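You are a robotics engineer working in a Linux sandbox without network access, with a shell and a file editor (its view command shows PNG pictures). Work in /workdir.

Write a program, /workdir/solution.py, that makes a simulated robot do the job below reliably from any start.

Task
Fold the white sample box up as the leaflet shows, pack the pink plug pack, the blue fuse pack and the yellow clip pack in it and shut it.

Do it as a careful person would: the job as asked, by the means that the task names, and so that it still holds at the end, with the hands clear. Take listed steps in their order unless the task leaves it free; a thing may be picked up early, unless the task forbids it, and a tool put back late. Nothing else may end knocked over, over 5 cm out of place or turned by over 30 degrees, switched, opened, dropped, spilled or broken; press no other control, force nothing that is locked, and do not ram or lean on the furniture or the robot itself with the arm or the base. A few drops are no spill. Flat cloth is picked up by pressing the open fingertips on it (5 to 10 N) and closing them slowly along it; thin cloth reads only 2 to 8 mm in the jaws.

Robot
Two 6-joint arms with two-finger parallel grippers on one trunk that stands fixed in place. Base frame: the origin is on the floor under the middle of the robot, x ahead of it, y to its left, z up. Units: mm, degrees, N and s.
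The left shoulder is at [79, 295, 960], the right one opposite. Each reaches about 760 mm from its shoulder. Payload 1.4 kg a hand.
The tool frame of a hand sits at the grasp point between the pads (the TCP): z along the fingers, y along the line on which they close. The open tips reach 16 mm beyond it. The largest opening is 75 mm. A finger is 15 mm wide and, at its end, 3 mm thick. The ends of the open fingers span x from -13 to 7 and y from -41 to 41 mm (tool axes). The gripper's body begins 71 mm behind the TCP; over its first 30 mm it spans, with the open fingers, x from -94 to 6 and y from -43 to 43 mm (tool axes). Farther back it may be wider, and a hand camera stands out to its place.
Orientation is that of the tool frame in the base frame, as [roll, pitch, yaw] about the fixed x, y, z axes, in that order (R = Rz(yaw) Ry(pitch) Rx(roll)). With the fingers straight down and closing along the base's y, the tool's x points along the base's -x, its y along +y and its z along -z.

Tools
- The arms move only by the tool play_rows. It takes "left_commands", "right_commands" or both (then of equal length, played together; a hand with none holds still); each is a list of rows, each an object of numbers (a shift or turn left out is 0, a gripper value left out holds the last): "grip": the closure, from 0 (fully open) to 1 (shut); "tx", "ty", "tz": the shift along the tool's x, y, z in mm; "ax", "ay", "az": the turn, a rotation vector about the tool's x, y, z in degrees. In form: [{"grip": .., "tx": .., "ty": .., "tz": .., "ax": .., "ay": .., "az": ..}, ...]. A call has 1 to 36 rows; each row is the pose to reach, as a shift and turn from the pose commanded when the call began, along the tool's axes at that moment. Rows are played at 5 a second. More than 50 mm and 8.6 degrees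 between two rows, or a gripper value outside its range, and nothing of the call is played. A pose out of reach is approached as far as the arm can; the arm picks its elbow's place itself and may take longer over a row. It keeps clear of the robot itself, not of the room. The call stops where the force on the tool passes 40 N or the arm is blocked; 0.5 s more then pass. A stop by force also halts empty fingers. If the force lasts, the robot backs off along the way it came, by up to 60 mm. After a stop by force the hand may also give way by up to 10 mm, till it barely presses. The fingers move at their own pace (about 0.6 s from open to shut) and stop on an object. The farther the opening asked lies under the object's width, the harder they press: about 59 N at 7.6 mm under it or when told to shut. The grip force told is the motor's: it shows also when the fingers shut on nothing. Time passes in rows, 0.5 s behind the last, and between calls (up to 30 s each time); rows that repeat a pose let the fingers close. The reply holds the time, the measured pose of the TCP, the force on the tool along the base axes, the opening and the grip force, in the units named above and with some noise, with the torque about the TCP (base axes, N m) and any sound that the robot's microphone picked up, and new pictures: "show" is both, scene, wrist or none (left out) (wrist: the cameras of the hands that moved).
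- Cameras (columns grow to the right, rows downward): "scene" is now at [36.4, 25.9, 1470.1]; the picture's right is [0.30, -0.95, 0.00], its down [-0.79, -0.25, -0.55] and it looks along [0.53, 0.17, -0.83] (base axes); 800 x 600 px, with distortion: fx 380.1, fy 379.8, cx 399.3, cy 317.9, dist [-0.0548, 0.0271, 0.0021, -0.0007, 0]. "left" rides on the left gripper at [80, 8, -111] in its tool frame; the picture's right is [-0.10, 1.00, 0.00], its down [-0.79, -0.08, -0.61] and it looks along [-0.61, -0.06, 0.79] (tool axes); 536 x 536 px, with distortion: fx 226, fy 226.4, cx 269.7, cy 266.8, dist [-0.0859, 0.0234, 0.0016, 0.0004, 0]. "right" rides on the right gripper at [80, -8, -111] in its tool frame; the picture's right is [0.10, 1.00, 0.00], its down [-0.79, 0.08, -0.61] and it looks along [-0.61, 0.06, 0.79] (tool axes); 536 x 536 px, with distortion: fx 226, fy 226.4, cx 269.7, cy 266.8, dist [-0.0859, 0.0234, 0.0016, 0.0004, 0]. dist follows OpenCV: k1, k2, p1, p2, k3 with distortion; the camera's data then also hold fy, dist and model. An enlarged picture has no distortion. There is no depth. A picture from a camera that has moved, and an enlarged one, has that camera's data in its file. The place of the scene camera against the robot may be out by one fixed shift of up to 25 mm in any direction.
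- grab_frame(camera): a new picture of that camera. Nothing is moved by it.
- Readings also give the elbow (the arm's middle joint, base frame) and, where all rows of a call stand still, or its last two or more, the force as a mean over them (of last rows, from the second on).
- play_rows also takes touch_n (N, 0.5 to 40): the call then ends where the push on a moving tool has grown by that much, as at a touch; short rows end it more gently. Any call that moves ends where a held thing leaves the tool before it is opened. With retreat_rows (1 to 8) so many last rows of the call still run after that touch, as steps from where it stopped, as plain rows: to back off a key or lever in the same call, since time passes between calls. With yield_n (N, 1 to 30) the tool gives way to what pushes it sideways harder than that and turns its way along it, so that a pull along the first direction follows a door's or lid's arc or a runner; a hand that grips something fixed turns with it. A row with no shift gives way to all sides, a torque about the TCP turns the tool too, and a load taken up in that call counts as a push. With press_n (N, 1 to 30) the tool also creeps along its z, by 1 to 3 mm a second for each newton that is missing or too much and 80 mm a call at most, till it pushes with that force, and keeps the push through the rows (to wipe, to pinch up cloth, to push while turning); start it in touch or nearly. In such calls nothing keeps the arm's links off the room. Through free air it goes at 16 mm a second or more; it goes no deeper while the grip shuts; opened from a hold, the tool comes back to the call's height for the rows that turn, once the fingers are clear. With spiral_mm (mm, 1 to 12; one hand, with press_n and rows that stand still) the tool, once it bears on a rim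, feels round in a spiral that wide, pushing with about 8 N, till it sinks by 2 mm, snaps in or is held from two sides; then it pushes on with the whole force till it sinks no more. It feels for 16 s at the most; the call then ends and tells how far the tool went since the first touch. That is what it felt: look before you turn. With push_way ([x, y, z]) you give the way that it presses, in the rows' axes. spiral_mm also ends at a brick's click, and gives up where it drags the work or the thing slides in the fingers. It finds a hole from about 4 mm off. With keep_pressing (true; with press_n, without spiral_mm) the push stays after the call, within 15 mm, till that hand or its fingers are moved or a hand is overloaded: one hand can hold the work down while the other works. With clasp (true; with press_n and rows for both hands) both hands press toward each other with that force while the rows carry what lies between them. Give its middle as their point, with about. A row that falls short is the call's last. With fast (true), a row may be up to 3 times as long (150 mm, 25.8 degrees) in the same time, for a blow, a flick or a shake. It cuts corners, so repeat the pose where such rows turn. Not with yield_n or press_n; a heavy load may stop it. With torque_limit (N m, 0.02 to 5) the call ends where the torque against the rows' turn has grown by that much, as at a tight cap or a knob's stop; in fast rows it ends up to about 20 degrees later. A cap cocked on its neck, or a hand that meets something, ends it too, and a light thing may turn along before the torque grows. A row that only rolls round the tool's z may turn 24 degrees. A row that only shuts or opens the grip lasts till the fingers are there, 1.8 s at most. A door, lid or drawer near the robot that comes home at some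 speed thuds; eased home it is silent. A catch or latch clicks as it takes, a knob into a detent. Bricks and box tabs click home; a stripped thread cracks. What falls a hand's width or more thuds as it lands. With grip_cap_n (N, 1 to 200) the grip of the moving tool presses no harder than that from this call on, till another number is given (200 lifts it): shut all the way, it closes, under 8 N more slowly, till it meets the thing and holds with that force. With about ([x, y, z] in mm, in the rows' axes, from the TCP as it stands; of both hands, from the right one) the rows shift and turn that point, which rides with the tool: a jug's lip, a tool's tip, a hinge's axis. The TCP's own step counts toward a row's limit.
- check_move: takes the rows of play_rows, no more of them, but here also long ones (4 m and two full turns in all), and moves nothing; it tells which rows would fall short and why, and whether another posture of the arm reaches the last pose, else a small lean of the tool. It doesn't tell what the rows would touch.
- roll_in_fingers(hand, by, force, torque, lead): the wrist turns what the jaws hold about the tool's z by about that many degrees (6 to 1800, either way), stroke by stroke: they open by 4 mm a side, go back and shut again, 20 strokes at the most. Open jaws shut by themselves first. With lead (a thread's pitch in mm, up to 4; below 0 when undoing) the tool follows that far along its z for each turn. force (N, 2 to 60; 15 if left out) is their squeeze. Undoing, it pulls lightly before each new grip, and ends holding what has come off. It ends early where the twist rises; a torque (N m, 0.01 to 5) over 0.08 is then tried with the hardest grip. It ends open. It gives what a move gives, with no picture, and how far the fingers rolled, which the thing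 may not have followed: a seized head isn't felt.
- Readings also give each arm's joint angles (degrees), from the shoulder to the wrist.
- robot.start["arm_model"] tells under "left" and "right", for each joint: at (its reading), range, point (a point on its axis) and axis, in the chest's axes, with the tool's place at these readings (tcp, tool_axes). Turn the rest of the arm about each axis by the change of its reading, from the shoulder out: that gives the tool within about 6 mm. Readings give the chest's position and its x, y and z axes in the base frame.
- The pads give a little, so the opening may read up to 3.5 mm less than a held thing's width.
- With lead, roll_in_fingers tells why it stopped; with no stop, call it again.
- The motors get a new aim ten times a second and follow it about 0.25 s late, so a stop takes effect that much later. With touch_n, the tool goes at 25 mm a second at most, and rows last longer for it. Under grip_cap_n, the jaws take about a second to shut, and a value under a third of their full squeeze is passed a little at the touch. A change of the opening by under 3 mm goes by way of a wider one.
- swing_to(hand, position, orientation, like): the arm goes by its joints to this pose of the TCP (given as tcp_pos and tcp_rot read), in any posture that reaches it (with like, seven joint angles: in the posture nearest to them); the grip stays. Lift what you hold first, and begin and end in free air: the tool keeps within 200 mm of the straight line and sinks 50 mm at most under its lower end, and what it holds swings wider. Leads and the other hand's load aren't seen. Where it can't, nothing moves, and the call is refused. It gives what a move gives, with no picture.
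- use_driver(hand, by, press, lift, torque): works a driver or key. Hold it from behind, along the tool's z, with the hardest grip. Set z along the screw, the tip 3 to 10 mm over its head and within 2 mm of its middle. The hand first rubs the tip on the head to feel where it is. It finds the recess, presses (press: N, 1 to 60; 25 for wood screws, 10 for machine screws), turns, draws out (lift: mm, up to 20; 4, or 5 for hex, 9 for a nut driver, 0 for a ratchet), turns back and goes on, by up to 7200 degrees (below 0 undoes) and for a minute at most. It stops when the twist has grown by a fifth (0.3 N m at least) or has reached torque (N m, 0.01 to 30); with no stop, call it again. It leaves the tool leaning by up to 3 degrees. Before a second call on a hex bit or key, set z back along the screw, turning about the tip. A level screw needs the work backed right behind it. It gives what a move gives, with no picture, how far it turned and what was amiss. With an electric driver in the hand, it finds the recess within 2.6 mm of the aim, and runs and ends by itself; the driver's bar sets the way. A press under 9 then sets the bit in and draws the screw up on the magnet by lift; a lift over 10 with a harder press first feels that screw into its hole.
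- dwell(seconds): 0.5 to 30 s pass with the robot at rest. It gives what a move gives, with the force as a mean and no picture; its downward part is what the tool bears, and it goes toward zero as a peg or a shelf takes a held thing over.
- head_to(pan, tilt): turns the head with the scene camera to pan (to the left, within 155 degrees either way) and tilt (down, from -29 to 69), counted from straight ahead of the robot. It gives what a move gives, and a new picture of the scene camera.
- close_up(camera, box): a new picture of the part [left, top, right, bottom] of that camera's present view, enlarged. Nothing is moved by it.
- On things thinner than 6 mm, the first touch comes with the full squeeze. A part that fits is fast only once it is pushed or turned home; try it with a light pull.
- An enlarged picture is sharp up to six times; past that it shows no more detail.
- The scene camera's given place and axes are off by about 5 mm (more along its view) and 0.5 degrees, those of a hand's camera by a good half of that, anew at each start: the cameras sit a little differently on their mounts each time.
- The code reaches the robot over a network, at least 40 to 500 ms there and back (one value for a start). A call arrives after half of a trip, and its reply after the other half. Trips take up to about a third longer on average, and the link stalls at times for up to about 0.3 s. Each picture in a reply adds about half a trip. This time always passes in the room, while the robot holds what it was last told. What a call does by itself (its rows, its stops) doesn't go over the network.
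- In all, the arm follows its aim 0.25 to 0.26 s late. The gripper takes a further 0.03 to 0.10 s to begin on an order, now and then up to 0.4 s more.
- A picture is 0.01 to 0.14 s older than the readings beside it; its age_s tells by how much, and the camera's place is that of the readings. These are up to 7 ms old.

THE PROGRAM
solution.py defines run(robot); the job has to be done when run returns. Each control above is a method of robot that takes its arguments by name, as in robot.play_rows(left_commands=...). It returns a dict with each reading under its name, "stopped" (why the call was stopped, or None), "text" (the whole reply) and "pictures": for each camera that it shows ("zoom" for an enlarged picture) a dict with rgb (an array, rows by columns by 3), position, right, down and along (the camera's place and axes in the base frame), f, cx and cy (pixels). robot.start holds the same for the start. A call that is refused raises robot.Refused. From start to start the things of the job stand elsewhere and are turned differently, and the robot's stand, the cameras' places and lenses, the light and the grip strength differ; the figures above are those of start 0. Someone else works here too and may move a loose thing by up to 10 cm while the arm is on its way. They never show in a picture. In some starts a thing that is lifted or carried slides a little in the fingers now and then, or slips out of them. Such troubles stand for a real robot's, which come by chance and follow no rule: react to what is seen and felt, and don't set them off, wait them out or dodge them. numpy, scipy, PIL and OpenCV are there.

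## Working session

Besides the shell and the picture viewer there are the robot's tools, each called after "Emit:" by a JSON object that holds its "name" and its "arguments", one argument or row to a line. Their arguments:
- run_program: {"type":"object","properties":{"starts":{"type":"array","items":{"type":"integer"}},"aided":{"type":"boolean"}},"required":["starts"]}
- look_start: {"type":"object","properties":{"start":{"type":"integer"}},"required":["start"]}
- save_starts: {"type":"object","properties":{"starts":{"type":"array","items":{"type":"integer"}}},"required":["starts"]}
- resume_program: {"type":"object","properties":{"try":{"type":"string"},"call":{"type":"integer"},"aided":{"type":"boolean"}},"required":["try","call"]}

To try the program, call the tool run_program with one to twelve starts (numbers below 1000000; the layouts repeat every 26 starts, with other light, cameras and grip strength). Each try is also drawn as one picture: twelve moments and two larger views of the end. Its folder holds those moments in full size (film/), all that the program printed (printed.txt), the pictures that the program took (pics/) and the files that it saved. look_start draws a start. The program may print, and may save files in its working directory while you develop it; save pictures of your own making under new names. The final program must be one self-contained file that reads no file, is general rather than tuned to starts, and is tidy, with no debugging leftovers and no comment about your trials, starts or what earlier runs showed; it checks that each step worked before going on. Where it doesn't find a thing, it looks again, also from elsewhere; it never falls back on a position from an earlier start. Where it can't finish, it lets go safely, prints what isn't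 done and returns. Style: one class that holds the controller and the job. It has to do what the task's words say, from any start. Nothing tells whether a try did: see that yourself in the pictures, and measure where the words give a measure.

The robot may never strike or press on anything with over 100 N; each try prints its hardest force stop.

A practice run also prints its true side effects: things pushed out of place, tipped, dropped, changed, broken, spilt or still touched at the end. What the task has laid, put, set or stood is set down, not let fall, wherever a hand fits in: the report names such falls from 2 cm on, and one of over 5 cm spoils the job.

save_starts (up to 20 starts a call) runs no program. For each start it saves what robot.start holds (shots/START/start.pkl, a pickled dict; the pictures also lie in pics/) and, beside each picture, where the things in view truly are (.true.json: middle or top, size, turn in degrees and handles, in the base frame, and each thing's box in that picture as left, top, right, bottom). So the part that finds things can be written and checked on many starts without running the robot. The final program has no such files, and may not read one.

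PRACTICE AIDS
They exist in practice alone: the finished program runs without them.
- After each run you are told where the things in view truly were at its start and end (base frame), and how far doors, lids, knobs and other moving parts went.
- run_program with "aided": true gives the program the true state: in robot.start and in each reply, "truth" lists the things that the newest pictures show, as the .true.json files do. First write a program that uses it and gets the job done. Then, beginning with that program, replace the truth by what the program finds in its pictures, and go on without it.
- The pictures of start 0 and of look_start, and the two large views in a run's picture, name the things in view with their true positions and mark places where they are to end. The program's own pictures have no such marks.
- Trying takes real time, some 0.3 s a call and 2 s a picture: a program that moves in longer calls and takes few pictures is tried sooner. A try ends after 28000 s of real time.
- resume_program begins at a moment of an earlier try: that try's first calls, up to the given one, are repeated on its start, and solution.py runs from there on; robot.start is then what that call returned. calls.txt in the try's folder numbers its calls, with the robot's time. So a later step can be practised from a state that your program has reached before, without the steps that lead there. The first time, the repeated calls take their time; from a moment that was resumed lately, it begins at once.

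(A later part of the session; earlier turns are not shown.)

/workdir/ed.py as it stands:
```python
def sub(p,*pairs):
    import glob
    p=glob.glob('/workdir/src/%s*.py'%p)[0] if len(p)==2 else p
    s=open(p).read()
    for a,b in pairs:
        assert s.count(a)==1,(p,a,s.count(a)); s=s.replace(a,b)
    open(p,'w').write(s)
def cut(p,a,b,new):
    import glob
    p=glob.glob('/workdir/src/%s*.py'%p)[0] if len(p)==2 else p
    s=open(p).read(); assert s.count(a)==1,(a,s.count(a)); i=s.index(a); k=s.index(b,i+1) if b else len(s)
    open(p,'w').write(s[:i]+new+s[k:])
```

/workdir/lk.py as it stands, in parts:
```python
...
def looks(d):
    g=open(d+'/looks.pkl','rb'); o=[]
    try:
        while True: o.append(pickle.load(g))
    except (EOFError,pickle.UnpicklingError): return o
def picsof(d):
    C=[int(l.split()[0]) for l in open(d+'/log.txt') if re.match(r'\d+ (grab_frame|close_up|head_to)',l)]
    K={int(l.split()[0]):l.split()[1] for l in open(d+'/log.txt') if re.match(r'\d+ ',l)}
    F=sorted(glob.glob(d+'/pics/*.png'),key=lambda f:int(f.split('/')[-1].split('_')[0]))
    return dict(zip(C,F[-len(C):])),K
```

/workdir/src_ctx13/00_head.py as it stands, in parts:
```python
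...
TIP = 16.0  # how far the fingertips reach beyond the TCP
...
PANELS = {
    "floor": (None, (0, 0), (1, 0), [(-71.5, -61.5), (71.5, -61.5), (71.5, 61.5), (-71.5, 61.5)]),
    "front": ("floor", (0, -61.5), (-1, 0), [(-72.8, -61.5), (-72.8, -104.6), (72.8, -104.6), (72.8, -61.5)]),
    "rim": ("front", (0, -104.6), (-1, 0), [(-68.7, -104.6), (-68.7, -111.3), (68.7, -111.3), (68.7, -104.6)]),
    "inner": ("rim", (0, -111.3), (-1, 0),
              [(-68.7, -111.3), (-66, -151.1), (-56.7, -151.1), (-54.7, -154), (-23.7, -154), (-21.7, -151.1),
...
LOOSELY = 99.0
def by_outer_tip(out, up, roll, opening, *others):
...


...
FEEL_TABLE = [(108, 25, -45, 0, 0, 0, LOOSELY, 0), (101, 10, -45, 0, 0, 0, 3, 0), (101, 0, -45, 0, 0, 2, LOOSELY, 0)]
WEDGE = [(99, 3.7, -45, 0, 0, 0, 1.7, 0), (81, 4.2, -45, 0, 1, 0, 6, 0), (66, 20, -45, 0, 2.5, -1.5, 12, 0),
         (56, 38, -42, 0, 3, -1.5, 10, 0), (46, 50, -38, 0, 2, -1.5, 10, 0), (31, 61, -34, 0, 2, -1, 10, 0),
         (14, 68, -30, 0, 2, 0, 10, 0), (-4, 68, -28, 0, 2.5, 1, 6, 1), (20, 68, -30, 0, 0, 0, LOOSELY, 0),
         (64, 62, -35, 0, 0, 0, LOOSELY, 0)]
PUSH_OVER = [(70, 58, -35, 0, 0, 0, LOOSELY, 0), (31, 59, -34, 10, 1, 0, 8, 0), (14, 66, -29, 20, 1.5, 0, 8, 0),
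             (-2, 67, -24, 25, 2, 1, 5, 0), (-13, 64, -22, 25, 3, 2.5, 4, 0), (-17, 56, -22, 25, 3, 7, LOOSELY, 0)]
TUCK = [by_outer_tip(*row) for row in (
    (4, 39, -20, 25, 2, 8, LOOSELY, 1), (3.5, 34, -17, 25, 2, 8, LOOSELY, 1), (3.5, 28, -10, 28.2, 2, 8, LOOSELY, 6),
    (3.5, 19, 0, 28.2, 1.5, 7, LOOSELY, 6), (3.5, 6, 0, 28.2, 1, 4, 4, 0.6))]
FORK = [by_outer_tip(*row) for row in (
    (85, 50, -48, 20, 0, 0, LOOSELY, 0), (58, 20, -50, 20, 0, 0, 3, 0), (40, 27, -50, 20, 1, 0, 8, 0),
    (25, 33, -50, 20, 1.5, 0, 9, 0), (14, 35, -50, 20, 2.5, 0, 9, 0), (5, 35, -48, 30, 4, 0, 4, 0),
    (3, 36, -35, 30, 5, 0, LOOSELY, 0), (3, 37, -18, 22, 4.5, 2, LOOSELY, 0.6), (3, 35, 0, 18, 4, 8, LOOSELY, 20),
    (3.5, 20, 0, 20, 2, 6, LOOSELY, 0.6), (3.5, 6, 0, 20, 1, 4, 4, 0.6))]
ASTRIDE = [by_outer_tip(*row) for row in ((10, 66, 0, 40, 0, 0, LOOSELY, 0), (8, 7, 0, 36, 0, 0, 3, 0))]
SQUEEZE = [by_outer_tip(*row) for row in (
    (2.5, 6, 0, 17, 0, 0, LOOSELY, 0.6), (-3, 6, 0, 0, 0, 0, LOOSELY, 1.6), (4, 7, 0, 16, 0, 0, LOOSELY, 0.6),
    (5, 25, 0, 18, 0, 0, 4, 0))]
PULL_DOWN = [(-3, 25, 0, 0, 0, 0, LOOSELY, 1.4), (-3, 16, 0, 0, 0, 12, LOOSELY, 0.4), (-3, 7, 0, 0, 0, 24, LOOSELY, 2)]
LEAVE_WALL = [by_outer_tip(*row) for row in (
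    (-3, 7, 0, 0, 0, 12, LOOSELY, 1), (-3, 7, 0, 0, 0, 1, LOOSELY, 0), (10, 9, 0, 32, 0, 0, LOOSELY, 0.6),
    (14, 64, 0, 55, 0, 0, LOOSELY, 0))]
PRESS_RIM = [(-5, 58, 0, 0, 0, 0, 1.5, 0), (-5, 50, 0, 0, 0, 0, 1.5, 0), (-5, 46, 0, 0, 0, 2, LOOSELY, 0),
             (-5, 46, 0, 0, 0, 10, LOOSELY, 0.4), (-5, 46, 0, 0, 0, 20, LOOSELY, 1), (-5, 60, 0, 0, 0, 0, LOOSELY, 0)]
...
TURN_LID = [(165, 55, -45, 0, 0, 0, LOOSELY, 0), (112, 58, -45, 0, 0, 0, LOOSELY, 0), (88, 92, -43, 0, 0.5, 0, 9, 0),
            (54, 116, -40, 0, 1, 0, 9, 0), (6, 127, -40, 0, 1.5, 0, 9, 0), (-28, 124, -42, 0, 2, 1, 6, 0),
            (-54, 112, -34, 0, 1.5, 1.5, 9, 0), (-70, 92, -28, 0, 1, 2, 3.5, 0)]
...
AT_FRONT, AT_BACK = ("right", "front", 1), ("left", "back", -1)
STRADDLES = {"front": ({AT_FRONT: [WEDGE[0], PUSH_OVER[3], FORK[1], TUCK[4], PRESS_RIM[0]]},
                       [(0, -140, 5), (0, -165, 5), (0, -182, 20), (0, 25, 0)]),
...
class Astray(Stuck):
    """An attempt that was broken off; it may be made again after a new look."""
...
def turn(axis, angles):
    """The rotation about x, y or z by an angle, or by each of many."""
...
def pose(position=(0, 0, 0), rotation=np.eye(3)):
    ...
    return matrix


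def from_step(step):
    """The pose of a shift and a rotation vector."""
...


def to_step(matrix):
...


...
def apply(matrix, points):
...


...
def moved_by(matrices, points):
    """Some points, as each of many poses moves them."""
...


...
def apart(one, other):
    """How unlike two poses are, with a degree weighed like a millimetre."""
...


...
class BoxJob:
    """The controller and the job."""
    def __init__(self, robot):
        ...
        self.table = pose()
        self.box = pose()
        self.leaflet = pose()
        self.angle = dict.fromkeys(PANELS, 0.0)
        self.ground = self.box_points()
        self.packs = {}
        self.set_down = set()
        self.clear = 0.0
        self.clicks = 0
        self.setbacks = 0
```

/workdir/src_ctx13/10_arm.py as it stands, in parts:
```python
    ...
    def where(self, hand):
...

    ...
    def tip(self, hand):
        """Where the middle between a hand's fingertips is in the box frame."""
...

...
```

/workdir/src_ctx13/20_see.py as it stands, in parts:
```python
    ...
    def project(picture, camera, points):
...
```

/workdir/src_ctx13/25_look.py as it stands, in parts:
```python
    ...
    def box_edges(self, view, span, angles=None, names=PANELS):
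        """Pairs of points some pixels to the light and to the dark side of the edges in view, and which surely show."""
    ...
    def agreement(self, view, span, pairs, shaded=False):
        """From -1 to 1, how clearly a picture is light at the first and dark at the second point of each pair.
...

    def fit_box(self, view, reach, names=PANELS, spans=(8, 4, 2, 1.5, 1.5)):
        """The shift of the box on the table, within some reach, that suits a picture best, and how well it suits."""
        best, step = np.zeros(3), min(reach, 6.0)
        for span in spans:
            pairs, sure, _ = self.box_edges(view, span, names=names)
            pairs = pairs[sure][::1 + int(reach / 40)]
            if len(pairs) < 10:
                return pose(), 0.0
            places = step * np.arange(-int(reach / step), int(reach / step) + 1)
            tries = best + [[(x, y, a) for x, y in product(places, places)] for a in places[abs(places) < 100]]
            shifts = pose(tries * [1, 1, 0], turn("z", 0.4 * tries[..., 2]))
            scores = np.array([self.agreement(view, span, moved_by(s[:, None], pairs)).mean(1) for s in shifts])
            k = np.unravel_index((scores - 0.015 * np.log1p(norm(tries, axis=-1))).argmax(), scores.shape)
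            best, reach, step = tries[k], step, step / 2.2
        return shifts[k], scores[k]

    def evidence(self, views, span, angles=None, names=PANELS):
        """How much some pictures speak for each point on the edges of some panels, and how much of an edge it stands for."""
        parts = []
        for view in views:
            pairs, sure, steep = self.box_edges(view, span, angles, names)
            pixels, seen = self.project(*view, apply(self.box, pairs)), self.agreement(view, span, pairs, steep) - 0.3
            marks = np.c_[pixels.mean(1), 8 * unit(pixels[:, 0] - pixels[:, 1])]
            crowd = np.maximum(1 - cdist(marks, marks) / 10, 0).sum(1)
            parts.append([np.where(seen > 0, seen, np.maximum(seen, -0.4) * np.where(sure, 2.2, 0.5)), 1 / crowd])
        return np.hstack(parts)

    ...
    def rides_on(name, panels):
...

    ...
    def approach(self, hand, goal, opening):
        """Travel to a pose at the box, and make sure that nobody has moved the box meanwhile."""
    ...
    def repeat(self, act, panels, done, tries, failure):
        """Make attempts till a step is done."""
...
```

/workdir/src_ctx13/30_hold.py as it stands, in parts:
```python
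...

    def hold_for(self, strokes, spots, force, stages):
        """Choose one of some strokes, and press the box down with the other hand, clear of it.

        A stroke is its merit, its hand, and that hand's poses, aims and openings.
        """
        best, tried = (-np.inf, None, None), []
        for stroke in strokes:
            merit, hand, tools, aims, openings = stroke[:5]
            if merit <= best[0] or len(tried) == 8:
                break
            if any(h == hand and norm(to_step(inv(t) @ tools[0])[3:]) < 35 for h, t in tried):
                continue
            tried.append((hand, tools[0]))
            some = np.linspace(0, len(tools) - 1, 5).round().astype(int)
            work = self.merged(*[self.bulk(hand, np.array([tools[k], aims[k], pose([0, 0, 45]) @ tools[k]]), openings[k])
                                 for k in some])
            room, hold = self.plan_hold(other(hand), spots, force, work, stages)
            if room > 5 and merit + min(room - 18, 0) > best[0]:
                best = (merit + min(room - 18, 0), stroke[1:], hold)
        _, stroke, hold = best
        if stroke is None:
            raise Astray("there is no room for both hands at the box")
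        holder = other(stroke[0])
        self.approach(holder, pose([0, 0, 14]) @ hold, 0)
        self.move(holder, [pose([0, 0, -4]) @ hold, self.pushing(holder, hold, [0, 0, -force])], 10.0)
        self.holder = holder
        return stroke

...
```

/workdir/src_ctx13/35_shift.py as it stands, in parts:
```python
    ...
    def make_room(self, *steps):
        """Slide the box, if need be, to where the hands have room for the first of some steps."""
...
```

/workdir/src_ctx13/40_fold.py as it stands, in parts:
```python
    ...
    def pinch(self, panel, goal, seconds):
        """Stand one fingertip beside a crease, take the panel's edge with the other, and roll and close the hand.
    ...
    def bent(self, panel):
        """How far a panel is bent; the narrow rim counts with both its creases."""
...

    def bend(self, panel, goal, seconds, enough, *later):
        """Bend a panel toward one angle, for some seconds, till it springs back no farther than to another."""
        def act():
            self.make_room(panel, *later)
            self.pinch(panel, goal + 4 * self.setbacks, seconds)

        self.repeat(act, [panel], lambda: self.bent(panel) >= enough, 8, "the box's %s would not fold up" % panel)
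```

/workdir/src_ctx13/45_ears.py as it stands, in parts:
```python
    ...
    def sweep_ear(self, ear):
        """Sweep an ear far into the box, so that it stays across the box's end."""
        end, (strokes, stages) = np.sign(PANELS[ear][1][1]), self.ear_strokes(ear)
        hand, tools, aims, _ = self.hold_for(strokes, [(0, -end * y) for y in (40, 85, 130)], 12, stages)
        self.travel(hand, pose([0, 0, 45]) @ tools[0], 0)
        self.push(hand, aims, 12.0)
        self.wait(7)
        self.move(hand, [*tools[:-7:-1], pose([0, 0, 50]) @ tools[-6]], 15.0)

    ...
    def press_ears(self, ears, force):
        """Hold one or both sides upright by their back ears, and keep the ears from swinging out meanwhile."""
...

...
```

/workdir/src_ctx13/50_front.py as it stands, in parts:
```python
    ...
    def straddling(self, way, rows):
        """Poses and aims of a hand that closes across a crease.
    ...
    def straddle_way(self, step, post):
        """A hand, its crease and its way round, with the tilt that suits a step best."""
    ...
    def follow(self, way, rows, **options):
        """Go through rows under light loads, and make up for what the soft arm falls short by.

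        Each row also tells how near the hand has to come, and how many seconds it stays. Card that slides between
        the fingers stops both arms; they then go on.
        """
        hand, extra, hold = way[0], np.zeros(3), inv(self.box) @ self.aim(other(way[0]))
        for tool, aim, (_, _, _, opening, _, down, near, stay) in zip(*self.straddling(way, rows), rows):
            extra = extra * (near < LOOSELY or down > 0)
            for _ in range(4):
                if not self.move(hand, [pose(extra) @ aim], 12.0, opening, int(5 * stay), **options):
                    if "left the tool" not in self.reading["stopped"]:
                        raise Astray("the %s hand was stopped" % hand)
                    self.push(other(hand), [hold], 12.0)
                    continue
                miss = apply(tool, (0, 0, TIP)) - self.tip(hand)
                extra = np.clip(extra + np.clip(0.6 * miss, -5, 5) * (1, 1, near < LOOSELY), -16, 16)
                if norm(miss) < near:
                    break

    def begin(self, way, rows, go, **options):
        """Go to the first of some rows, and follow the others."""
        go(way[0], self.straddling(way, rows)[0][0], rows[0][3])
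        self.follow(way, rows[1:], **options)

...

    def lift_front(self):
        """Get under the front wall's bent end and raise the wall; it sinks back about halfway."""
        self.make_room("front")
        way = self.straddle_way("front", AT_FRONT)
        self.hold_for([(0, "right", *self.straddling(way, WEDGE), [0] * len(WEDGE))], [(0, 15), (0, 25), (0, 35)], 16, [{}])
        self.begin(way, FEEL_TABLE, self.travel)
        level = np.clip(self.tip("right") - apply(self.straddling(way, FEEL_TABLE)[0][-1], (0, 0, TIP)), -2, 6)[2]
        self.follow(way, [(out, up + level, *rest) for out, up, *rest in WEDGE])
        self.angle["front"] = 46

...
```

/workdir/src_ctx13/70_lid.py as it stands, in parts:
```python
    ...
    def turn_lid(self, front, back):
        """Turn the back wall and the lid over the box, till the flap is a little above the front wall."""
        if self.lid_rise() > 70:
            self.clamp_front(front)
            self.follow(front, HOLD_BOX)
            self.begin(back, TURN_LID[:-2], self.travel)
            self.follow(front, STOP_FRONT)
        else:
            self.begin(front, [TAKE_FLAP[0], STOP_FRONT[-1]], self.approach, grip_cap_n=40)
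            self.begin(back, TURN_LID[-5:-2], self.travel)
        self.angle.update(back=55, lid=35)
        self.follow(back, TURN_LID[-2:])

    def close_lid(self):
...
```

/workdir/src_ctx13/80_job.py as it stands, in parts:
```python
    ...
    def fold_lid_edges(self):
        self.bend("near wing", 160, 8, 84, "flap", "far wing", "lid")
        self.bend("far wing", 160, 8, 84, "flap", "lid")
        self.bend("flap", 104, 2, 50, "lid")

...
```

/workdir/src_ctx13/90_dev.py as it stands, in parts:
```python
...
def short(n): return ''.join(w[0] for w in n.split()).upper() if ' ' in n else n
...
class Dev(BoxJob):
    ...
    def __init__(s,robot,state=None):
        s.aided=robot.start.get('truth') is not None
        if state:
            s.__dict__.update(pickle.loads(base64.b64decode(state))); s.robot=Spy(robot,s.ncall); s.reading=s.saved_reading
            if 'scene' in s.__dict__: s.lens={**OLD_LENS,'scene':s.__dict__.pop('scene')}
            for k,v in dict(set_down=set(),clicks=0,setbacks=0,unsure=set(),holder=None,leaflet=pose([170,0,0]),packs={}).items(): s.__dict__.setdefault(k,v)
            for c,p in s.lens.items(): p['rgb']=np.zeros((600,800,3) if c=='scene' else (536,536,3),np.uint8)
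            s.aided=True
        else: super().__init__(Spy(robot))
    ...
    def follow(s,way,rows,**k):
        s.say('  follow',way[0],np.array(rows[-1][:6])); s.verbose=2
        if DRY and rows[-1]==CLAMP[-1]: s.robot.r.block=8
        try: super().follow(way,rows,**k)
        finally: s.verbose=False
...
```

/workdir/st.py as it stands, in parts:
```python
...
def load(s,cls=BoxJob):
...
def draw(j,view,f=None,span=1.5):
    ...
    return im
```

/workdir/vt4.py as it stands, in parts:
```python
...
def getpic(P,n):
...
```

```bash
cd /workdir; grep -c click runs/075_*/log.txt | tr '\n' ' '; grep -h "heard" runs/075_*/log.txt runs/074_*/log.txt | sed 's/.*\(heard[^]]*\).*/\1/' | sort | uniq -c; cat ed.py; cat b; cat exp/f1.py; cat lk.py
```

```text
runs/075_start26/log.txt:1 runs/075_start27/log.txt:1 runs/075_start28/log.txt:1 runs/075_start29/log.txt:1 runs/075_start30/log.txt:0 runs/075_start31/log.txt:1 runs/075_start32/log.txt:1 runs/075_start33/log.txt:1 runs/075_start34/log.txt:1 runs/075_start35/log.txt:0 runs/075_start37/log.txt:1 runs/075_start38/log.txt:1      18 heard: click, click'
def sub(p,*pairs):
    import glob
    p=glob.glob('/workdir/src/%s*.py'%p)[0] if len(p)==2 else p
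    s=open(p).read()
    for a,b in pairs:
        assert s.count(a)==1,(p,a,s.count(a)); s=s.replace(a,b)
    open(p,'w').write(s)
def cut(p,a,b,new):
    import glob
    p=glob.glob('/workdir/src/%s*.py'%p)[0] if len(p)==2 else p
    s=open(p).read(); assert s.count(a)==1,(a,s.count(a)); i=s.index(a); k=s.index(b,i+1) if b else len(s)
    open(p,'w').write(s[:i]+new+s[k:])
#!/bin/sh
# ./b eN [run call] [grep]
cd /workdir; rm -rf /tmp/dry/*
if [ -n "$2" ] && [ "$2" != - ]; then
 d=$(ls -d runs/$2_*); f=/tmp/state.pkl; python3 -c "
import pickle
g=open('$d/states.pkl','rb'); r=None
try:
    while True:
        k,s=pickle.load(g)
        if k==$3: r=s
except EOFError: open('$f','wb').write(r)
" || exit 1
 python3 build.py exp/$1.py $f
else python3 build.py exp/$1.py; fi && python3 dry.py $4
def run(robot):
    try: Dev(robot).run()
    except Exception:
        import traceback; t=traceback.format_exc(); open('crash.txt','w').write(t); print('CRASH',t[-200:])
from st import *
def looks(d):
    g=open(d+'/looks.pkl','rb'); o=[]
    try:
        while True: o.append(pickle.load(g))
    except (EOFError,pickle.UnpicklingError): return o
def picsof(d):
    C=[int(l.split()[0]) for l in open(d+'/log.txt') if re.match(r'\d+ (grab_frame|close_up|head_to)',l)]
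    K={int(l.split()[0]):l.split()[1] for l in open(d+'/log.txt') if re.match(r'\d+ ',l)}
    F=sorted(glob.glob(d+'/pics/*.png'),key=lambda f:int(f.split('/')[-1].split('_')[0]))
    return dict(zip(C,F[-len(C):])),K
```

```bash
cd /workdir; cat > /tmp/e.py <<'EOF'
from ed import *
cut('00','PUSH_OVER = [','ASTRIDE = ','''PUSH_OVER = [(70, 58, -35, 0, 0, 0, LOOSELY, 0), (31, 59, -34, 10, 1, 0, 8, 0), (14, 66, -29, 20, 1.5, 0, 8, 0),
             (-2, 67, -24, 25, 2, 1, 5, 0), (-13, 64, -22, 25, 3, 2.5, 4, 0), (-17, 56, -22, 25, 3, 7, LOOSELY, 0),
             by_outer_tip(4, 39, -20, 25, 1.5, 8, LOOSELY, 1)]
TUCK = [by_outer_tip(*row) for row in (
    (4, 43, -22, 24, 4, 1.5, LOOSELY, 1.4), (4, 38, -24, 23, 3.5, 8, LOOSELY, 0.6), (3.5, 33, -25, 22, 3, 10, LOOSELY, 1),
    (3.5, 28, -20, 23, 2.5, 10, LOOSELY, 6), (3.5, 19, 0, 28.2, 1.5, 7, LOOSELY, 6), (3.5, 6, 0, 28.2, 1, 4, 4, 0.6))]
FORK = [by_outer_tip(*row) for row in (
    (85, 50, -48, 20, 0, 0, LOOSELY, 0), (58, 20, -50, 20, 0, 0, 3, 0), (40, 27, -50, 20, 1, 0, 8, 0),
    (25, 33, -50, 20, 1.5, 0, 9, 0), (14, 35, -50, 20, 2.5, 0, 9, 0), (5, 35, -48, 30, 4, 0, 4, 0),
    (3, 36, -35, 30, 5, 0, LOOSELY, 0), (3, 37, -18, 22, 4.5, 2, LOOSELY, 0.6), (3, 36, -14, 22, 3.5, 6, LOOSELY, 0))]
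FORK_DOWN = [by_outer_tip(*row) for row in (
    (3, 38, -14, 22, 4.5, 1, LOOSELY, 1.4), (3, 35, 0, 18, 4, 8, LOOSELY, 20), (3.5, 20, 0, 20, 2, 6, LOOSELY, 0.6),
    (3.5, 6, 0, 20, 1, 4, 4, 0.6))]
''')
sub('00',('(5, 25, 0, 18, 0, 0, 4, 0))]','(5, 22, 0, 18, 0, 0, 4, 0))]'),
 ('PULL_DOWN = [(-3, 25, 0, 0, 0, 0, LOOSELY, 1.4), (-3, 16, 0, 0, 0, 12, LOOSELY, 0.4), (-3, 7, 0, 0, 0, 24, LOOSELY, 2)]',
  'PULL_DOWN = [(-3, 22, 0, 0, 0, 0, LOOSELY, 1.4), (-3, 16, 0, 0, 0, 12, LOOSELY, 1), (-3, 11, 0, 0, 0, 18, LOOSELY, 1),\n             (-3, 7, 0, 0, 0, 25, LOOSELY, 2)]'),
 ('TUCK[4], PRESS','TUCK[-1], PRESS'))
sub('30',('def hold_for(self, strokes, spots, force, stages):','def hold_for(self, strokes, spots, force, stages, go):'),
 ('self.approach(holder, pose([0, 0, 14]) @ hold, 0)','go(holder, pose([0, 0, 14]) @ hold, 0)'))
sub('45',('12, stages)\n','12, stages, self.approach)\n'))
cut('50','    def lift_front',None,'''    def hold_floor(self, way, rows, go):
        """Press the box's floor down with the left hand, clear of some rows of the right one."""
        stroke = 0, "right", *self.straddling(way, rows), [row[3] for row in rows]
        self.hold_for([stroke], [(0, 15), (0, 25), (0, 35)], 16, [{}], go)

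    def lift_front(self):
        """Get under the front wall's bent end and raise the wall; it sinks back about halfway."""
        self.make_room("front")
        way = self.straddle_way("front", AT_FRONT)
        self.hold_floor(way, WEDGE, self.approach)
        self.begin(way, FEEL_TABLE, self.travel)
        level = np.clip(self.tip("right") - apply(self.straddling(way, FEEL_TABLE)[0][-1], (0, 0, TIP)), -2, 6)[2]
        self.follow(way, [(out, up + level, *rest) for out, up, *rest in WEDGE])
        self.angle["front"] = 46

    def roll_front(self):
        """Roll the front wall's end over the ears and down into the box, till its tabs click into their slots.

        The ears of sagging sides stand too high for the rim, so the left hand first keeps the sides upright. Upright
        sides pinch the inner wall, so it then goes over to the floor.
        """
        self.make_room("front")
        way, caught = self.straddle_way("front", AT_FRONT), self.front_caught()
        if caught:
            self.hold_floor(way, ASTRIDE, self.approach)
            self.begin(way, ASTRIDE, self.travel, grip_cap_n=40)
        else:
            over, down = (FORK, FORK_DOWN) if self.bent("rim") > 62 else (PUSH_OVER, TUCK)
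            self.press_ears(["far back ear", "near back ear"], 16)
            self.begin(way, over, self.travel, grip_cap_n=40)
            self.angle.update({"front": 90, "rim": 90, "near side": 88, "far side": 88, "near front ear": 90, "far front ear": 90})
            self.hold_floor(way, down, self.travel)
            self.follow(way, down)
        self.follow(way, SQUEEZE)
        self.follow(way, PULL_DOWN, grip_cap_n=13)
        self.follow(way, LEAVE_WALL, grip_cap_n=40)
        self.follow(way, PRESS_RIM)
        self.presses_home += caught

    def front_caught(self):
        """Whether the front wall stands, as it does only with its tabs in the slots."""
        return self.angle["front"] > 76 and self.bent("rim") > 100

    def front_locked(self):
        """Whether the wall stands, and its tabs were heard to click or else were pressed home twice more."""
        return self.front_caught() and max(self.clicks, self.presses_home) >= 2

    def fold_front(self):
        self.bend("rim", 80, 1, 11, "front")
        self.repeat(self.lift_front, ["rim", "front"], lambda: self.angle["front"] > 35, 5, "the box's front wall would not rise")
        self.repeat(self.roll_front, ["rim", "front"], self.front_locked, 8, "the box's front wall would not lock")
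        self.angle.update(front=90, rim=90)
''')
sub('00',('        self.clicks = 0\n','        self.clicks = 0\n        self.presses_home = 0\n'))
sub('90',('set_down=set(),clicks=0,','set_down=set(),clicks=0,presses_home=0,'))
EOF
PYTHONPATH=$PYTHONPATH:. python3 /tmp/e.py; cat st.py; cat tl; ./tl 075_start38 1
```

```text
import glob
open('/workdir/core.py','w').write(''.join(open(p).read() for p in sorted(glob.glob('/workdir/src/[0-8]*.py'))))
from core import *
import pickle,re,json,time,sys
np.set_printoptions(precision=1,suppress=True,linewidth=200)
def short(n): return ''.join(w[0] for w in n.split()).upper() if ' ' in n else n
def states(d):
    g=open(d+'/states.pkl','rb'); o={}
    try:
        while True:
            k,s=pickle.load(g); o[k]=s
    except (EOFError,pickle.UnpicklingError): return o
def load(s,cls=BoxJob):
    j=cls.__new__(cls); j.__dict__.update(pickle.loads(s) if isinstance(s,bytes) else s); j.reading=j.saved_reading; return j
def at(d,n,cls=BoxJob):
    S=states(d); return load(S[max(k for k in S if k<=n)],cls)
def pic(d,n):
    C=[int(l.split()[0]) for l in open(d+'/log.txt') if re.match(r'\d+ (grab_frame|close_up|head_to)',l)]; F=sorted(glob.glob(d+'/pics/*.png'),key=lambda f:int(f.split('/')[-1].split('_')[0]))
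    f=F[-len(C):][C.index(n)]; p=json.load(open(f[:-3]+'json')); p['rgb']=cv2.imread(f)[...,::-1]; return p,f.split('_')[-1][:-4]
def draw(j,view,f=None,span=1.5):
    im=np.ascontiguousarray(view[0]['rgb'][...,::-1]); P=j.box_edges(view,span)[0]
    for u in j.project(view[0],view[1],apply(j.box,P.mean(1))): cv2.circle(im,(int(u[0]*16),int(u[1]*16)),20,(0,0,255),-1,cv2.LINE_AA,4)
    if f: cv2.imwrite(f,im)
    return im
#!/bin/bash
# lid trace: tl RUN nlines
awk '/way lid/{f=1} f' runs/$1/log.txt | grep '^#\|stopp\|block\|click\|thud' | grep -v 'way lid\|glance' | sed 's/^# //; s/\[ */[/g; s/  */ /g; s/\. / /g; s/\.\]/]/g; s/NW=[0-9]* //; s/FW=[0-9]* //; s/back=/b/; s/lid=/l/; s/flap=/f/; s/play_rows.*\[.\(stopped\|heard\)/\1/; s/follow \(.\).*\[/== \1 [/' | cut -c1-70 | sed -n "${3:-1},$2p" | paste - - | expand -t 72 | sed 's/   */  | /'
 == r [-3.3 27 0 0 0 0 ]  | 
```

```bash
cd /workdir; for d in runs/075_*; do echo -n "${d: -2} "; grep 'LOOK' $d/log.txt | grep -o ' \(NW\|FW\|flap\)=[0-9/-]*' | tr -d '\n'; echo; done; ./tl 075_start38 110 42
```

```text
26  NW=18/20 NW=79/79 NW=89/90 FW=2/2 FW=28/31 FW=91/90 flap=18/20 flap=50/49 flap=56/55
27  NW=31/32 NW=90/91 FW=1/0 FW=1/0 FW=7/7 FW=32/33 FW=98/98 flap=8/9 flap=52/50
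28  NW=31/32 NW=88/90 FW=8/7 FW=28/33 FW=90/90 flap=30/28 flap=57/57
29  NW=30/32 NW=91/92 FW=21/20 FW=80/80 FW=90/90 flap=27/26 flap=56/55
30 
31  NW=28/32 NW=88/89 FW=8/5 FW=27/31 FW=90/90 flap=13/13 flap=57/54
32  NW=24/26 NW=88/90 FW=3/5 FW=24/29 FW=86/86 flap=12/15 flap=54/52
33  NW=8/11 NW=34/37 NW=89/91 FW=27/28 FW=88/88 flap=32/33 flap=56/55
34  NW=7/8 NW=32/34 NW=89/90 FW=0 FW=0 FW=1 FW=22 FW=82/82 FW=101/102 flap=28/27 flap=54/53
35 
37  NW=18/20 NW=77/79 NW=88/90 FW=2/0 FW=16/13 FW=76/76 FW=93/93 flap=8/8 flap=31/33 flap=54/54
38  NW=29/32 NW=86/87 FW=1/1 FW=13/11 FW=75/74 FW=95/94 flap=16/14 flap=36/35 flap=55/54
 == l [-28 124 -42 0 2 1]  | 603 l [6.1 173.7 58.7] F [1 1 0] w0 b42 l3 f54 
605 l [3.3 148.6 91.9] F [0 1 -2] w0 b48 l3 f54  | 607 l [4.8 115.4 117.6] F [0 1 -2] w0 b63 l4 f54 
609 l [6.7 66.8 131.3] F [-1 1 0] w0 b84 l7 f54  | 611 l [7 34.3 125.5] F [1 1 0] w0 b91 l19 f54 
 == r [-11.2 51.3 -48 22 1.5 0 ]  | 613 r [3.6 -56 30.8] F [-4 -3 0] w9 b91 l19 f54 
615 r [5.2 -53.1 32.1] F [-3 -3 -0] w24 b91 l16 f54  | 617 r [2.3 -51.4 39 ] F [2 1 0] w28 b91 l16 f54 
619 r [1.7 -49.8 46.3] F [3 -1 -1] w38 b91 l16 f54  | 621 r [4.4 -54.8 51.7] F [0 -1 1] w36 b91 l17 f54 
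623 r [3 -57.2 45.9] F [-1 -1 0] w22 b91 l19 f54  | == l [-70 92 -28 0 1 2]
625 l [5.4 8.5 109.5] F [2 1 0] w0 b91 l40 f54  | 627 l [5.1 -1.6 105.3] F [-3 7 7] w0 b91 l44 f54 tilt 2
629 l [5.8 -3.6 105.2] F [-3 7 9] w0 b91 l44 f54 tilt 2  | 631 l [6.5 -4.5 104.5] F [-2 8 10] w0 b91 l44 f54 tilt 2
633 l [6.6 -5.6 104.1] F [-2 9 13] w0 b91 l44 f54 tilt 2  | == r [-36 112.9 -33 34 1.3 2.2]
635 r [5.5 -94.4 58.2] F [2 1 -0] w22 b91 l44 f54  | 637 r [4.9 -105 103.2] F [-0 1 -0] w22 b91 l44 f54 
639 r [5.3 -86.7 113.1] F [-3 -5 -0] w34 b91 l44 f54  | 641 r [6 -79.1 95.8] F [1 -5 -1] w34 b91 l44 f86 
643 r [5.8 -77.6 94.6] F [1 -5 -3] w34 b91 l44 f90  | 645 r [5.5 -77.9 95.8] F [-2 -8 -4] w33 b91 l44 f88 
647 r [5.3 -78.9 98.4] F [2 -7 -4] w33 b91 l44 f85  | 649 r [6.2 -62.9 85.6] F [2 -4 -3] w34 b91 l44 f119 
 == l [12 0 -8 0 0 15]  | 651 l [5.2 2.4 111 ] F [1 2 0] w0 b87 l43 f124 
653 l [6.4 90.8 102.5] F [2 -1 0] w0 b59 l26 f67  | 655 l [8.1 92.6 30.6] F [-2 3 11] w0 b3 l100 f71 tilt 3
657 l [8.1 92.3 30.1] F [-1 2 15] w0 b3 l100 f71 tilt 3  | 659 l [8.4 92 30.2] F [-1 4 18] w0 b2 l101 f71 tilt 3
661 l [8.2 91.9 29.7] F [-0 4 20] w0 b1 l101 f71  | 663 l [7.6 88.5 28.6] F [-4 7 22] w0 b-0 l104 f74 
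665 l [7.2 87.9 28.8] F [-2 10 20] w0 b-0 l104 f79  | 667 l [7.1 87.5 28.4] F [-4 11 20] w0 b-0 l105 f88 
669 l [8.1 79.2 28.6] F [-1 9 19] w0 b-0 l105 f89  | 671 l [4.8 68.9 -0.7] F [-0 5 16] w0 b24 l86 f67 
673 l [2.1 71.1 -4 ] F [1 3 26] w0 b25 l84 f67  | == r [-40.5 75 0 34 0 0 ]
675 r [-10.8 -34 78.1] F [-1 -0 -0] w34 b25 l84 f67  | 677 r [-6.2 -37.5 85.2] F [-0 -1 1] w34 b25 l84 f67 
679 r [0.4 -37 94.5] F [-4 -0 0] w34 b25 l84 f67  | 681 r [3.1 -39.3 97.1] F [-2 -0 1] w34 b25 l84 f67 
683 r [2.9 -32.3 89 ] F [1 1 -0] w31 b25 l84 f67  | 685 r [3.8 -34.6 89.4] F [3 1 -1] w31 b25 l84 f67 
687 r [4 -36.6 89.1] F [3 1 -0] w31 b25 l84 f67  | 689 r [3.9 -36.6 88.6] F [0 1 -0] w31 b25 l84 f67 
691 r [2.3 -34.2 83.5] F [1 0 0] w27 b25 l84 f67  | 693 r [1.8 -36.7 82.5] F [1 0 -0] w27 b25 l84 f67 
695 r [1.7 -36.7 82.4] F [1 1 0] w27 b25 l84 f67  | 697 r [1.2 -37.7 81.7] F [1 0 0] w27 b25 l84 f67 
699 r [-0.4 -31.9 80.6] F [1 0 0] w27 b25 l84 f67  | 701 r [-0.9 -33.5 75 ] F [-1 -0 -0] w27 b25 l84 f67 
703 r [-1 -33 75.4] F [-1 0 0] w27 b25 l84 f67  | 705 r [-1 -33 75.3] F [-0 -0 1] w27 b25 l84 f67 
707 r [1.6 -34.9 72.1] F [1 1 1] w27 b25 l84 f67  | 709 r [1.3 -35.3 70.2] F [0 0 1] w27 b25 l84 f67 
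711 r [0.7 -35.5 68.3] F [1 1 0] w27 b25 l84 f67  | 713 r [0.6 -35.9 66.5] F [-1 -0 -0] w27 b25 l84 f67 
715 r [2.8 -41.4 62.7] F [0 0 -1] w27 b25 l84 f67  | 717 r [9 -60.1 52.3] F [-2 -1 -0] w31 b25 l84 f67 
719 r [6.4 -61 48.4] F [-2 -1 -0] w34 b25 l84  | 721 r [6 -55.8 52.2] F [-1 -0 -0] w34 b25 l84 f67 
723 r [5.7 -50.9 52.1] F [-1 0 -0] w34 b25 l84 f67  | 725 r [6 -46.4 50.8] F [-1 -1 -0] w34 b25 l84 f67 
727 r [-1.8 -46 35.2] F [-2 -1 0] w34 b25 l84  | 
```

```bash
cd /workdir; cat > /tmp/e.py <<'EOF'
from ed import *
cut('40','    def bend(self',None,'''    def bend(self, panel, goal, seconds, enough, *later):
        """Bend a panel toward one angle, for some seconds, till it springs back no farther than to another.

        Each time it falls just short, it is bent farther and a little less will do.
        """
        def act():
            close.append(self.bent(panel) > 0.9 * enough)
            self.make_room(panel, *later)
            self.pinch(panel, goal + 4 * sum(close), seconds)

        close = []
        self.repeat(act, [panel], lambda: self.bent(panel) >= enough * 0.98 ** sum(close), 10,
                    "the box's %s would not fold up" % panel)

''')
sub('80',('self.bend("near wing", 160, 8, 84,','self.bend("near wing", 166, 8, 91,'),('self.bend("far wing", 160, 8, 84,','self.bend("far wing", 166, 8, 91,'))
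sub('50',('''        the fingers stops both arms; they then go on.
''','''        the fingers stops both arms; they then go on. Returns by how much the last row was missed.
'''),('''                if norm(miss) < near:
                    break
''','''                if norm(miss) < near:
                    break
            miss = norm(apply(tool, (0, 0, TIP)) - self.tip(hand))
            if miss > near + 12:
                raise Astray("something was in the %s hand's way" % hand)
        return miss
'''))
sub('70',('''        self.follow(back, TURN_LID[-2:])
''','''        if self.follow(back, TURN_LID[-2:]) > 8:
            raise Astray("a wing of the lid has caught on a side")
'''))
sub('90',('try: super().follow(way,rows,**k)','try: return super().follow(way,rows,**k)'))
EOF
PYTHONPATH=$PYTHONPATH:. python3 /tmp/e.py; cat vt6.py; grep -n "def getpic" -A6 vt4.py
```

```text
# offline replay of read_angles with both recorded views; truth from looks and from the last traces
from lk import *
from vt4 import getpic
from multiprocessing import Pool
def traced(d):
    T={}; cur={}
    for l in open(d+'/log.txt'):
        m=re.match(r'# (\d+) +[lr] \[',l)
        if m: cur.update({k:float(v) for k,v in re.findall(r'(front|rim|inner|back|lid|flap)=(-?\d+)',l)})
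        m=re.match(r'# (\d+) LOOK',l)
        if m:
            t=dict(cur)
            if 'rim' in t and 'inner' in t: t['rim']=(t['rim']+t.pop('inner'))/2
            T[int(m[1])]=t; cur={}
    return T
def cases(d):
    P,K=picsof(d); TR=traced(d)
    for L in looks(d):
        v=[v for c,v in L['views'] if c=='scene' and v]; w=[v for c,v in L['views'] if c=='left' and v]
        if not L['panels'] or not v or v[-1][3]<=0.4: continue
        if len(v)==2: v=v[:1]
        j=load(L['state']); b0=j.box; call,cam,shift,_=v[-1]; j.box=b0@shift; views=[(getpic(P,call),cam)]
        if w and w[-1][3]>0.5: views.append((getpic(P,w[-1][0]),j.box@inv(b0@w[-1][2])@w[-1][1]))
        yield j,views,L,{**TR.get(L['n'],{}),**L['truth']}
def one(d):
    out=[]
    for j,views,L,T in cases(d):
        if len(sys.argv)>2 and not re.search(sys.argv[2],','.join(L['panels'])): continue
        j.read_angles(views,*L['panels'])
        out.append((d[5:],L['n'],L['panels'],[j.angle[n] for n in L['panels']],[L['got'][n] for n in L['panels']],[T.get(n,np.nan) for n in L['panels']],j.clearness(views,L['panels'])))
    return out
if __name__=='__main__':
    with Pool(2) as p: R=sum(p.map(one,sorted(glob.glob('runs/'+sys.argv[1]))),[])
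    E=[]
    for d,n,P,a,g,t,c in R:
        a,g,t=map(np.array,(a,g,t)); e=np.nanmax(np.r_[0,abs(a-t)]); eo=np.nanmax(np.r_[0,abs(g-t)]); E.append((e,eo))
        if e>7 or eo>7 or abs(a-g).max()>7 or c<0.15: print(d,n,[short(x) for x in P],'new',a.round(),'old',g.round(),'true',t.round(),'c%.2f'%c)
    E=np.array(E); print(len(E),'bad new/old',(E>7).sum(0),'mean',np.minimum(E,7).mean(0).round(2).tolist(),'c pct',np.percentile([r[-1] for r in R],[2,10,50]).round(2).tolist())
3:def getpic(P,n):
4-    f=P[n]; p=json.load(open(f[:-3]+'json')); p['rgb']=cv2.imread(f)[...,::-1]; return p
5-def one(d):
6-    P,K=picsof(d); out=[]; ang=None
7-    for L in looks(d):
8-        if not L['panels']: continue
9-        v=[v for c,v in L['views'] if c=='scene' and v]
```

```bash
cd /workdir; cat > vt7.py <<'EOF'
# offline replay of fit_box with perturbed guesses: vt7.py GLOB REGEX reach ntries [cam]
from lk import *
from vt4 import getpic
from vt6 import traced
from multiprocessing import Pool
REACH=float(sys.argv[3]); N=int(sys.argv[4]); CAM=(sys.argv[5:] or ['scene'])[0]
def old_fit(self, view, reach, names=PANELS, spans=(8, 4, 2, 1.5, 1.5)):
    best, step = np.zeros(3), min(reach, 6.0)
    for span in spans:
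        pairs, sure, _ = self.box_edges(view, span, names=names)
        pairs = pairs[sure][::1 + int(reach / 40)]
        if len(pairs) < 10: return pose(), 0.0
        places = step * np.arange(-int(reach / step), int(reach / step) + 1)
        tries = best + [[(x, y, a) for x, y in product(places, places)] for a in places[abs(places) < 100]]
        shifts = pose(tries * [1, 1, 0], turn("z", 0.4 * tries[..., 2]))
        scores = np.array([self.agreement(view, span, moved_by(s[:, None], pairs)).mean(1) for s in shifts])
        k = np.unravel_index((scores - 0.015 * np.log1p(norm(tries, axis=-1))).argmax(), scores.shape)
        best, reach, step = tries[k], step, step / 2.2
    return shifts[k], scores[k]
def one(d):
    P,K=picsof(d); out=[]; rng=np.random.default_rng(1)
    for L in looks(d):
        v=[v for c,v in L['views'] if c==CAM and v]
        if not v or not re.search(sys.argv[2],','.join(L['panels'])): continue
        call,cam,shift,sc=v[0]; view=({**getpic(P,call),'on hand':CAM!='scene'},cam); j=load(L['state']); b0=j.box
        names=[n for n in PANELS if not j.rides_on(n,L['panels'])]; R=[]
        for k in range(N):
            j.box=b0@(shift if sc>0.55 else pose())@from_step(rng.uniform(-1,1,6)*[.7,.7,0,0,0,.25]*REACH); r=[]
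            for f in (old_fit,BoxJob.fit_box):
                t=time.process_time(); s,c=f(j,view,REACH,names); r.append((j.box@s,c,time.process_time()-t))
            R.append(r)
        best=max((x for r in R for x in r),key=lambda x:x[1])
        out.append((d[5:],L['n'],L['panels'],sc,best[1],[[(apart(x[0],best[0]),x[1],x[2]) for x in r] for r in R]))
    return out
if __name__=='__main__':
    with Pool(2) as p: R=sum(p.map(one,sorted(glob.glob('runs/'+sys.argv[1]))),[])
    for d,n,P,sc,b,r in R:
        r=np.array(r)
        if (r[:,1,0]>3).any() or b<0.55: print(d,n,[short(x) for x in P],sc,'best %.2f'%b,'old bad',(r[:,0,0]>3).sum(),'new',[(round(a),round(c,2)) for a,c,_ in r[:,1].tolist() if a>3])
    A=np.array([r[-1] for r in R]); print(A.shape,'bad',(A[...,0]>3).sum((0,1)),'time',A[...,2].mean((0,1)).round(2).tolist())
EOF
cat > /tmp/e.py <<'EOF'
from ed import *
cut('25','    def fit_box','    def evidence','''    def fit_box(self, view, reach, names=PANELS, spans=(8, 4, 2, 1.5, 1.5)):
        """The shift of the box on the table, within some reach, that suits a picture best, and how well it suits.

        The search goes from coarse to fine, and follows the best few shifts up.
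        """
        best, step = np.zeros((1, 3)), min(reach, 6.0)
        for span in spans:
            pairs, sure, steep = (a[::1 + int(reach / 40)] for a in self.box_edges(view, span, names=names))
            pairs, sure, steep = (a[sure | (span > 3)] for a in (pairs, sure, steep))
            places = step * np.arange(-int(reach / step), int(reach / step) + 1)
            tries = (best[:, None] + list(product(places, places, places[abs(places) < 100]))).reshape(-1, 3)
            shifts, weights = pose(tries * [1, 1, 0], turn("z", 0.4 * tries[:, 2])), np.where(sure, 1, 0.5)
            scores = np.hstack([self.agreement(view, span, moved_by(some[:, None], pairs), steep & ~sure) @ weights
                                for some in np.array_split(shifts, 1 + len(shifts) // 500)]) / max(weights.sum(), 20)
            order = np.argsort(0.015 * np.log1p(norm(tries, axis=1)) - scores)
            best, reach, step = tries[order[:int(span ** 1.5)]], step, step / 2.2
        return shifts[order[0]], scores[order[0]]

''')
EOF
PYTHONPATH=$PYTHONPATH:. python3 /tmp/e.py; export OMP_NUM_THREADS=1 OPENBLAS_NUM_THREADS=1; time python3 vt7.py '07[45]_*' 'lid' 24 4
```

```text
074_start0 762 ['lid', 'back'] 0.12 best 0.13 old bad 3 new [(52, 0.06), (4, 0.12), (52, 0.05)]
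074_start1 1000 ['lid', 'back'] 0.0 best 0.28 old bad 4 new []
074_start10 758 ['lid', 'back'] 0.0 best 0.30 old bad 4 new [(24, 0.19), (16, 0.22), (20, 0.25)]
074_start12 726 ['lid', 'back'] 0.09 best 0.10 old bad 3 new [(32, 0.08), (19, 0.08), (18, 0.07)]
074_start2 686 ['lid', 'back'] 0.08 best 0.25 old bad 4 new [(26, 0.17), (10, 0.19), (24, 0.16)]
074_start3 847 ['lid', 'back'] 0.02 best 0.03 old bad 4 new [(22, 0.02), (20, 0.01), (24, 0.03)]
074_start4 736 ['lid', 'back'] 0.45 best 0.49 old bad 0 new []
074_start7 673 ['lid', 'back'] 0.12 best 0.32 old bad 3 new [(17, 0.24), (17, 0.24)]
074_start7 951 ['lid', 'back'] 0.27 best 0.30 old bad 2 new [(39, 0.15)]
075_start38 754 ['lid', 'back'] 0.18 best 0.43 old bad 2 new [(43, 0.22), (30, 0.28)]
(57, 4, 2, 3) bad [54 20] time [0.15, 0.33]
real	0m56.601s
user	1m42.421s
sys	0m7.157s
```

```bash
cd /workdir; cat > /tmp/v.py <<'EOF'
from lk import *
from vt4 import getpic
ims=[]
for d,n in (('runs/075_start38',754),('runs/075_start27',None),('runs/075_start28',None),('runs/075_start29',None),('runs/075_start33',None),('runs/075_start37',None)):
    P,K=picsof(d); Ls=[L for L in looks(d) if 'lid' in L['panels'] and load(L['state']).angle['lid']>90]; L=Ls[0]
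    row=[]
    for CAM in ('scene','left'):
        v=[v for c,v in L['views'] if c==CAM and v]; call,cam,shift,sc=v[0]; j=load(L['state']); view=({**getpic(P,call),'on hand':CAM!='scene'},cam)
        names=[n for n in PANELS if not j.rides_on(n,L['panels'])]
        s,c=j.fit_box(view,24,names); s2,c2=j.fit_box(view,24); print(d,L['n'],CAM,sc,to_step(shift)[[0,1,5]],'%.2f'%c,to_step(s)[[0,1,5]],'%.2f'%c2,to_step(s2)[[0,1,5]])
        j.box=j.box@s; im=draw(j,view); u=j.project(*view,apply(j.box,(0,10,25))).astype(int); r=130 if CAM=='scene' else 130
        im=cv2.copyMakeBorder(im,r,r,r,r,0)[u[1]:u[1]+2*r,u[0]:u[0]+2*r]; row.append(im)
    ims.append(np.vstack(row))
cv2.imwrite('/tmp/a.png',np.hstack(ims))
EOF
PYTHONPATH=$PYTHONPATH:. python3 /tmp/v.py
```

```text
runs/075_start38 754 scene 0.18 [ 2.4 10.5 -5.8] 0.29 [-1.6 -8.2 -1. ] 0.23 [ -1.  -25.5  -2.1]
runs/075_start38 754 left 0.06 [27.8 33.6 -7.6] 0.13 [ -1.9 -25.3   0.1] 0.10 [ -1.9 -25.3   0.1]
runs/075_start27 739 scene 0.75 [0.7 2.7 0.7] 0.75 [0.7 2.6 0.7] 0.65 [0.5 1.8 1.1]
runs/075_start27 739 left 0.3 [ 2.  27.6  2.2] 0.45 [3.  4.4 1.8] 0.45 [2.9 4.4 1.5]
runs/075_start28 785 scene 0.7 [-0.3 13.4  1. ] 0.78 [ 0.3 -0.8  0.9] 0.73 [ 0.3 -0.8  0.7]
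runs/075_start28 785 left 0.82 [0.6 8.9 1. ] 0.88 [0.7 2.8 1.5] 0.70 [0.  1.  1.7]
runs/075_start29 881 scene 0.79 [-0.5  2.7  1.2] 0.79 [-0.5  2.7  1.2] 0.74 [-0.5  2.3  1.2]
runs/075_start29 881 left 0.41 [ 1.  24.9  2. ] 0.56 [ 2.2 29.8  3.7] 0.41 [ 0.6 29.1  2.4]
runs/075_start33 926 scene 0.56 [1.8 1.5 2.4] 0.57 [1.9 1.5 2.4] 0.50 [1.9 0.6 2.9]
runs/075_start33 926 left 0.23 [-5.2  8.7 -1. ] 0.27 [-4.3 -1.3  1.9] 0.45 [ 1.5 -1.3  2.8]
runs/075_start37 690 scene 0.79 [-1.1  3.   1.8] 0.79 [-1.   3.   1.8] 0.72 [-1.2  2.2  2.2]
runs/075_start37 690 left 0.15 [ 0.8 20.3  4.8] 0.14 [0.5 7.4 2.9] 0.28 [0.5 6.1 2.9]
```

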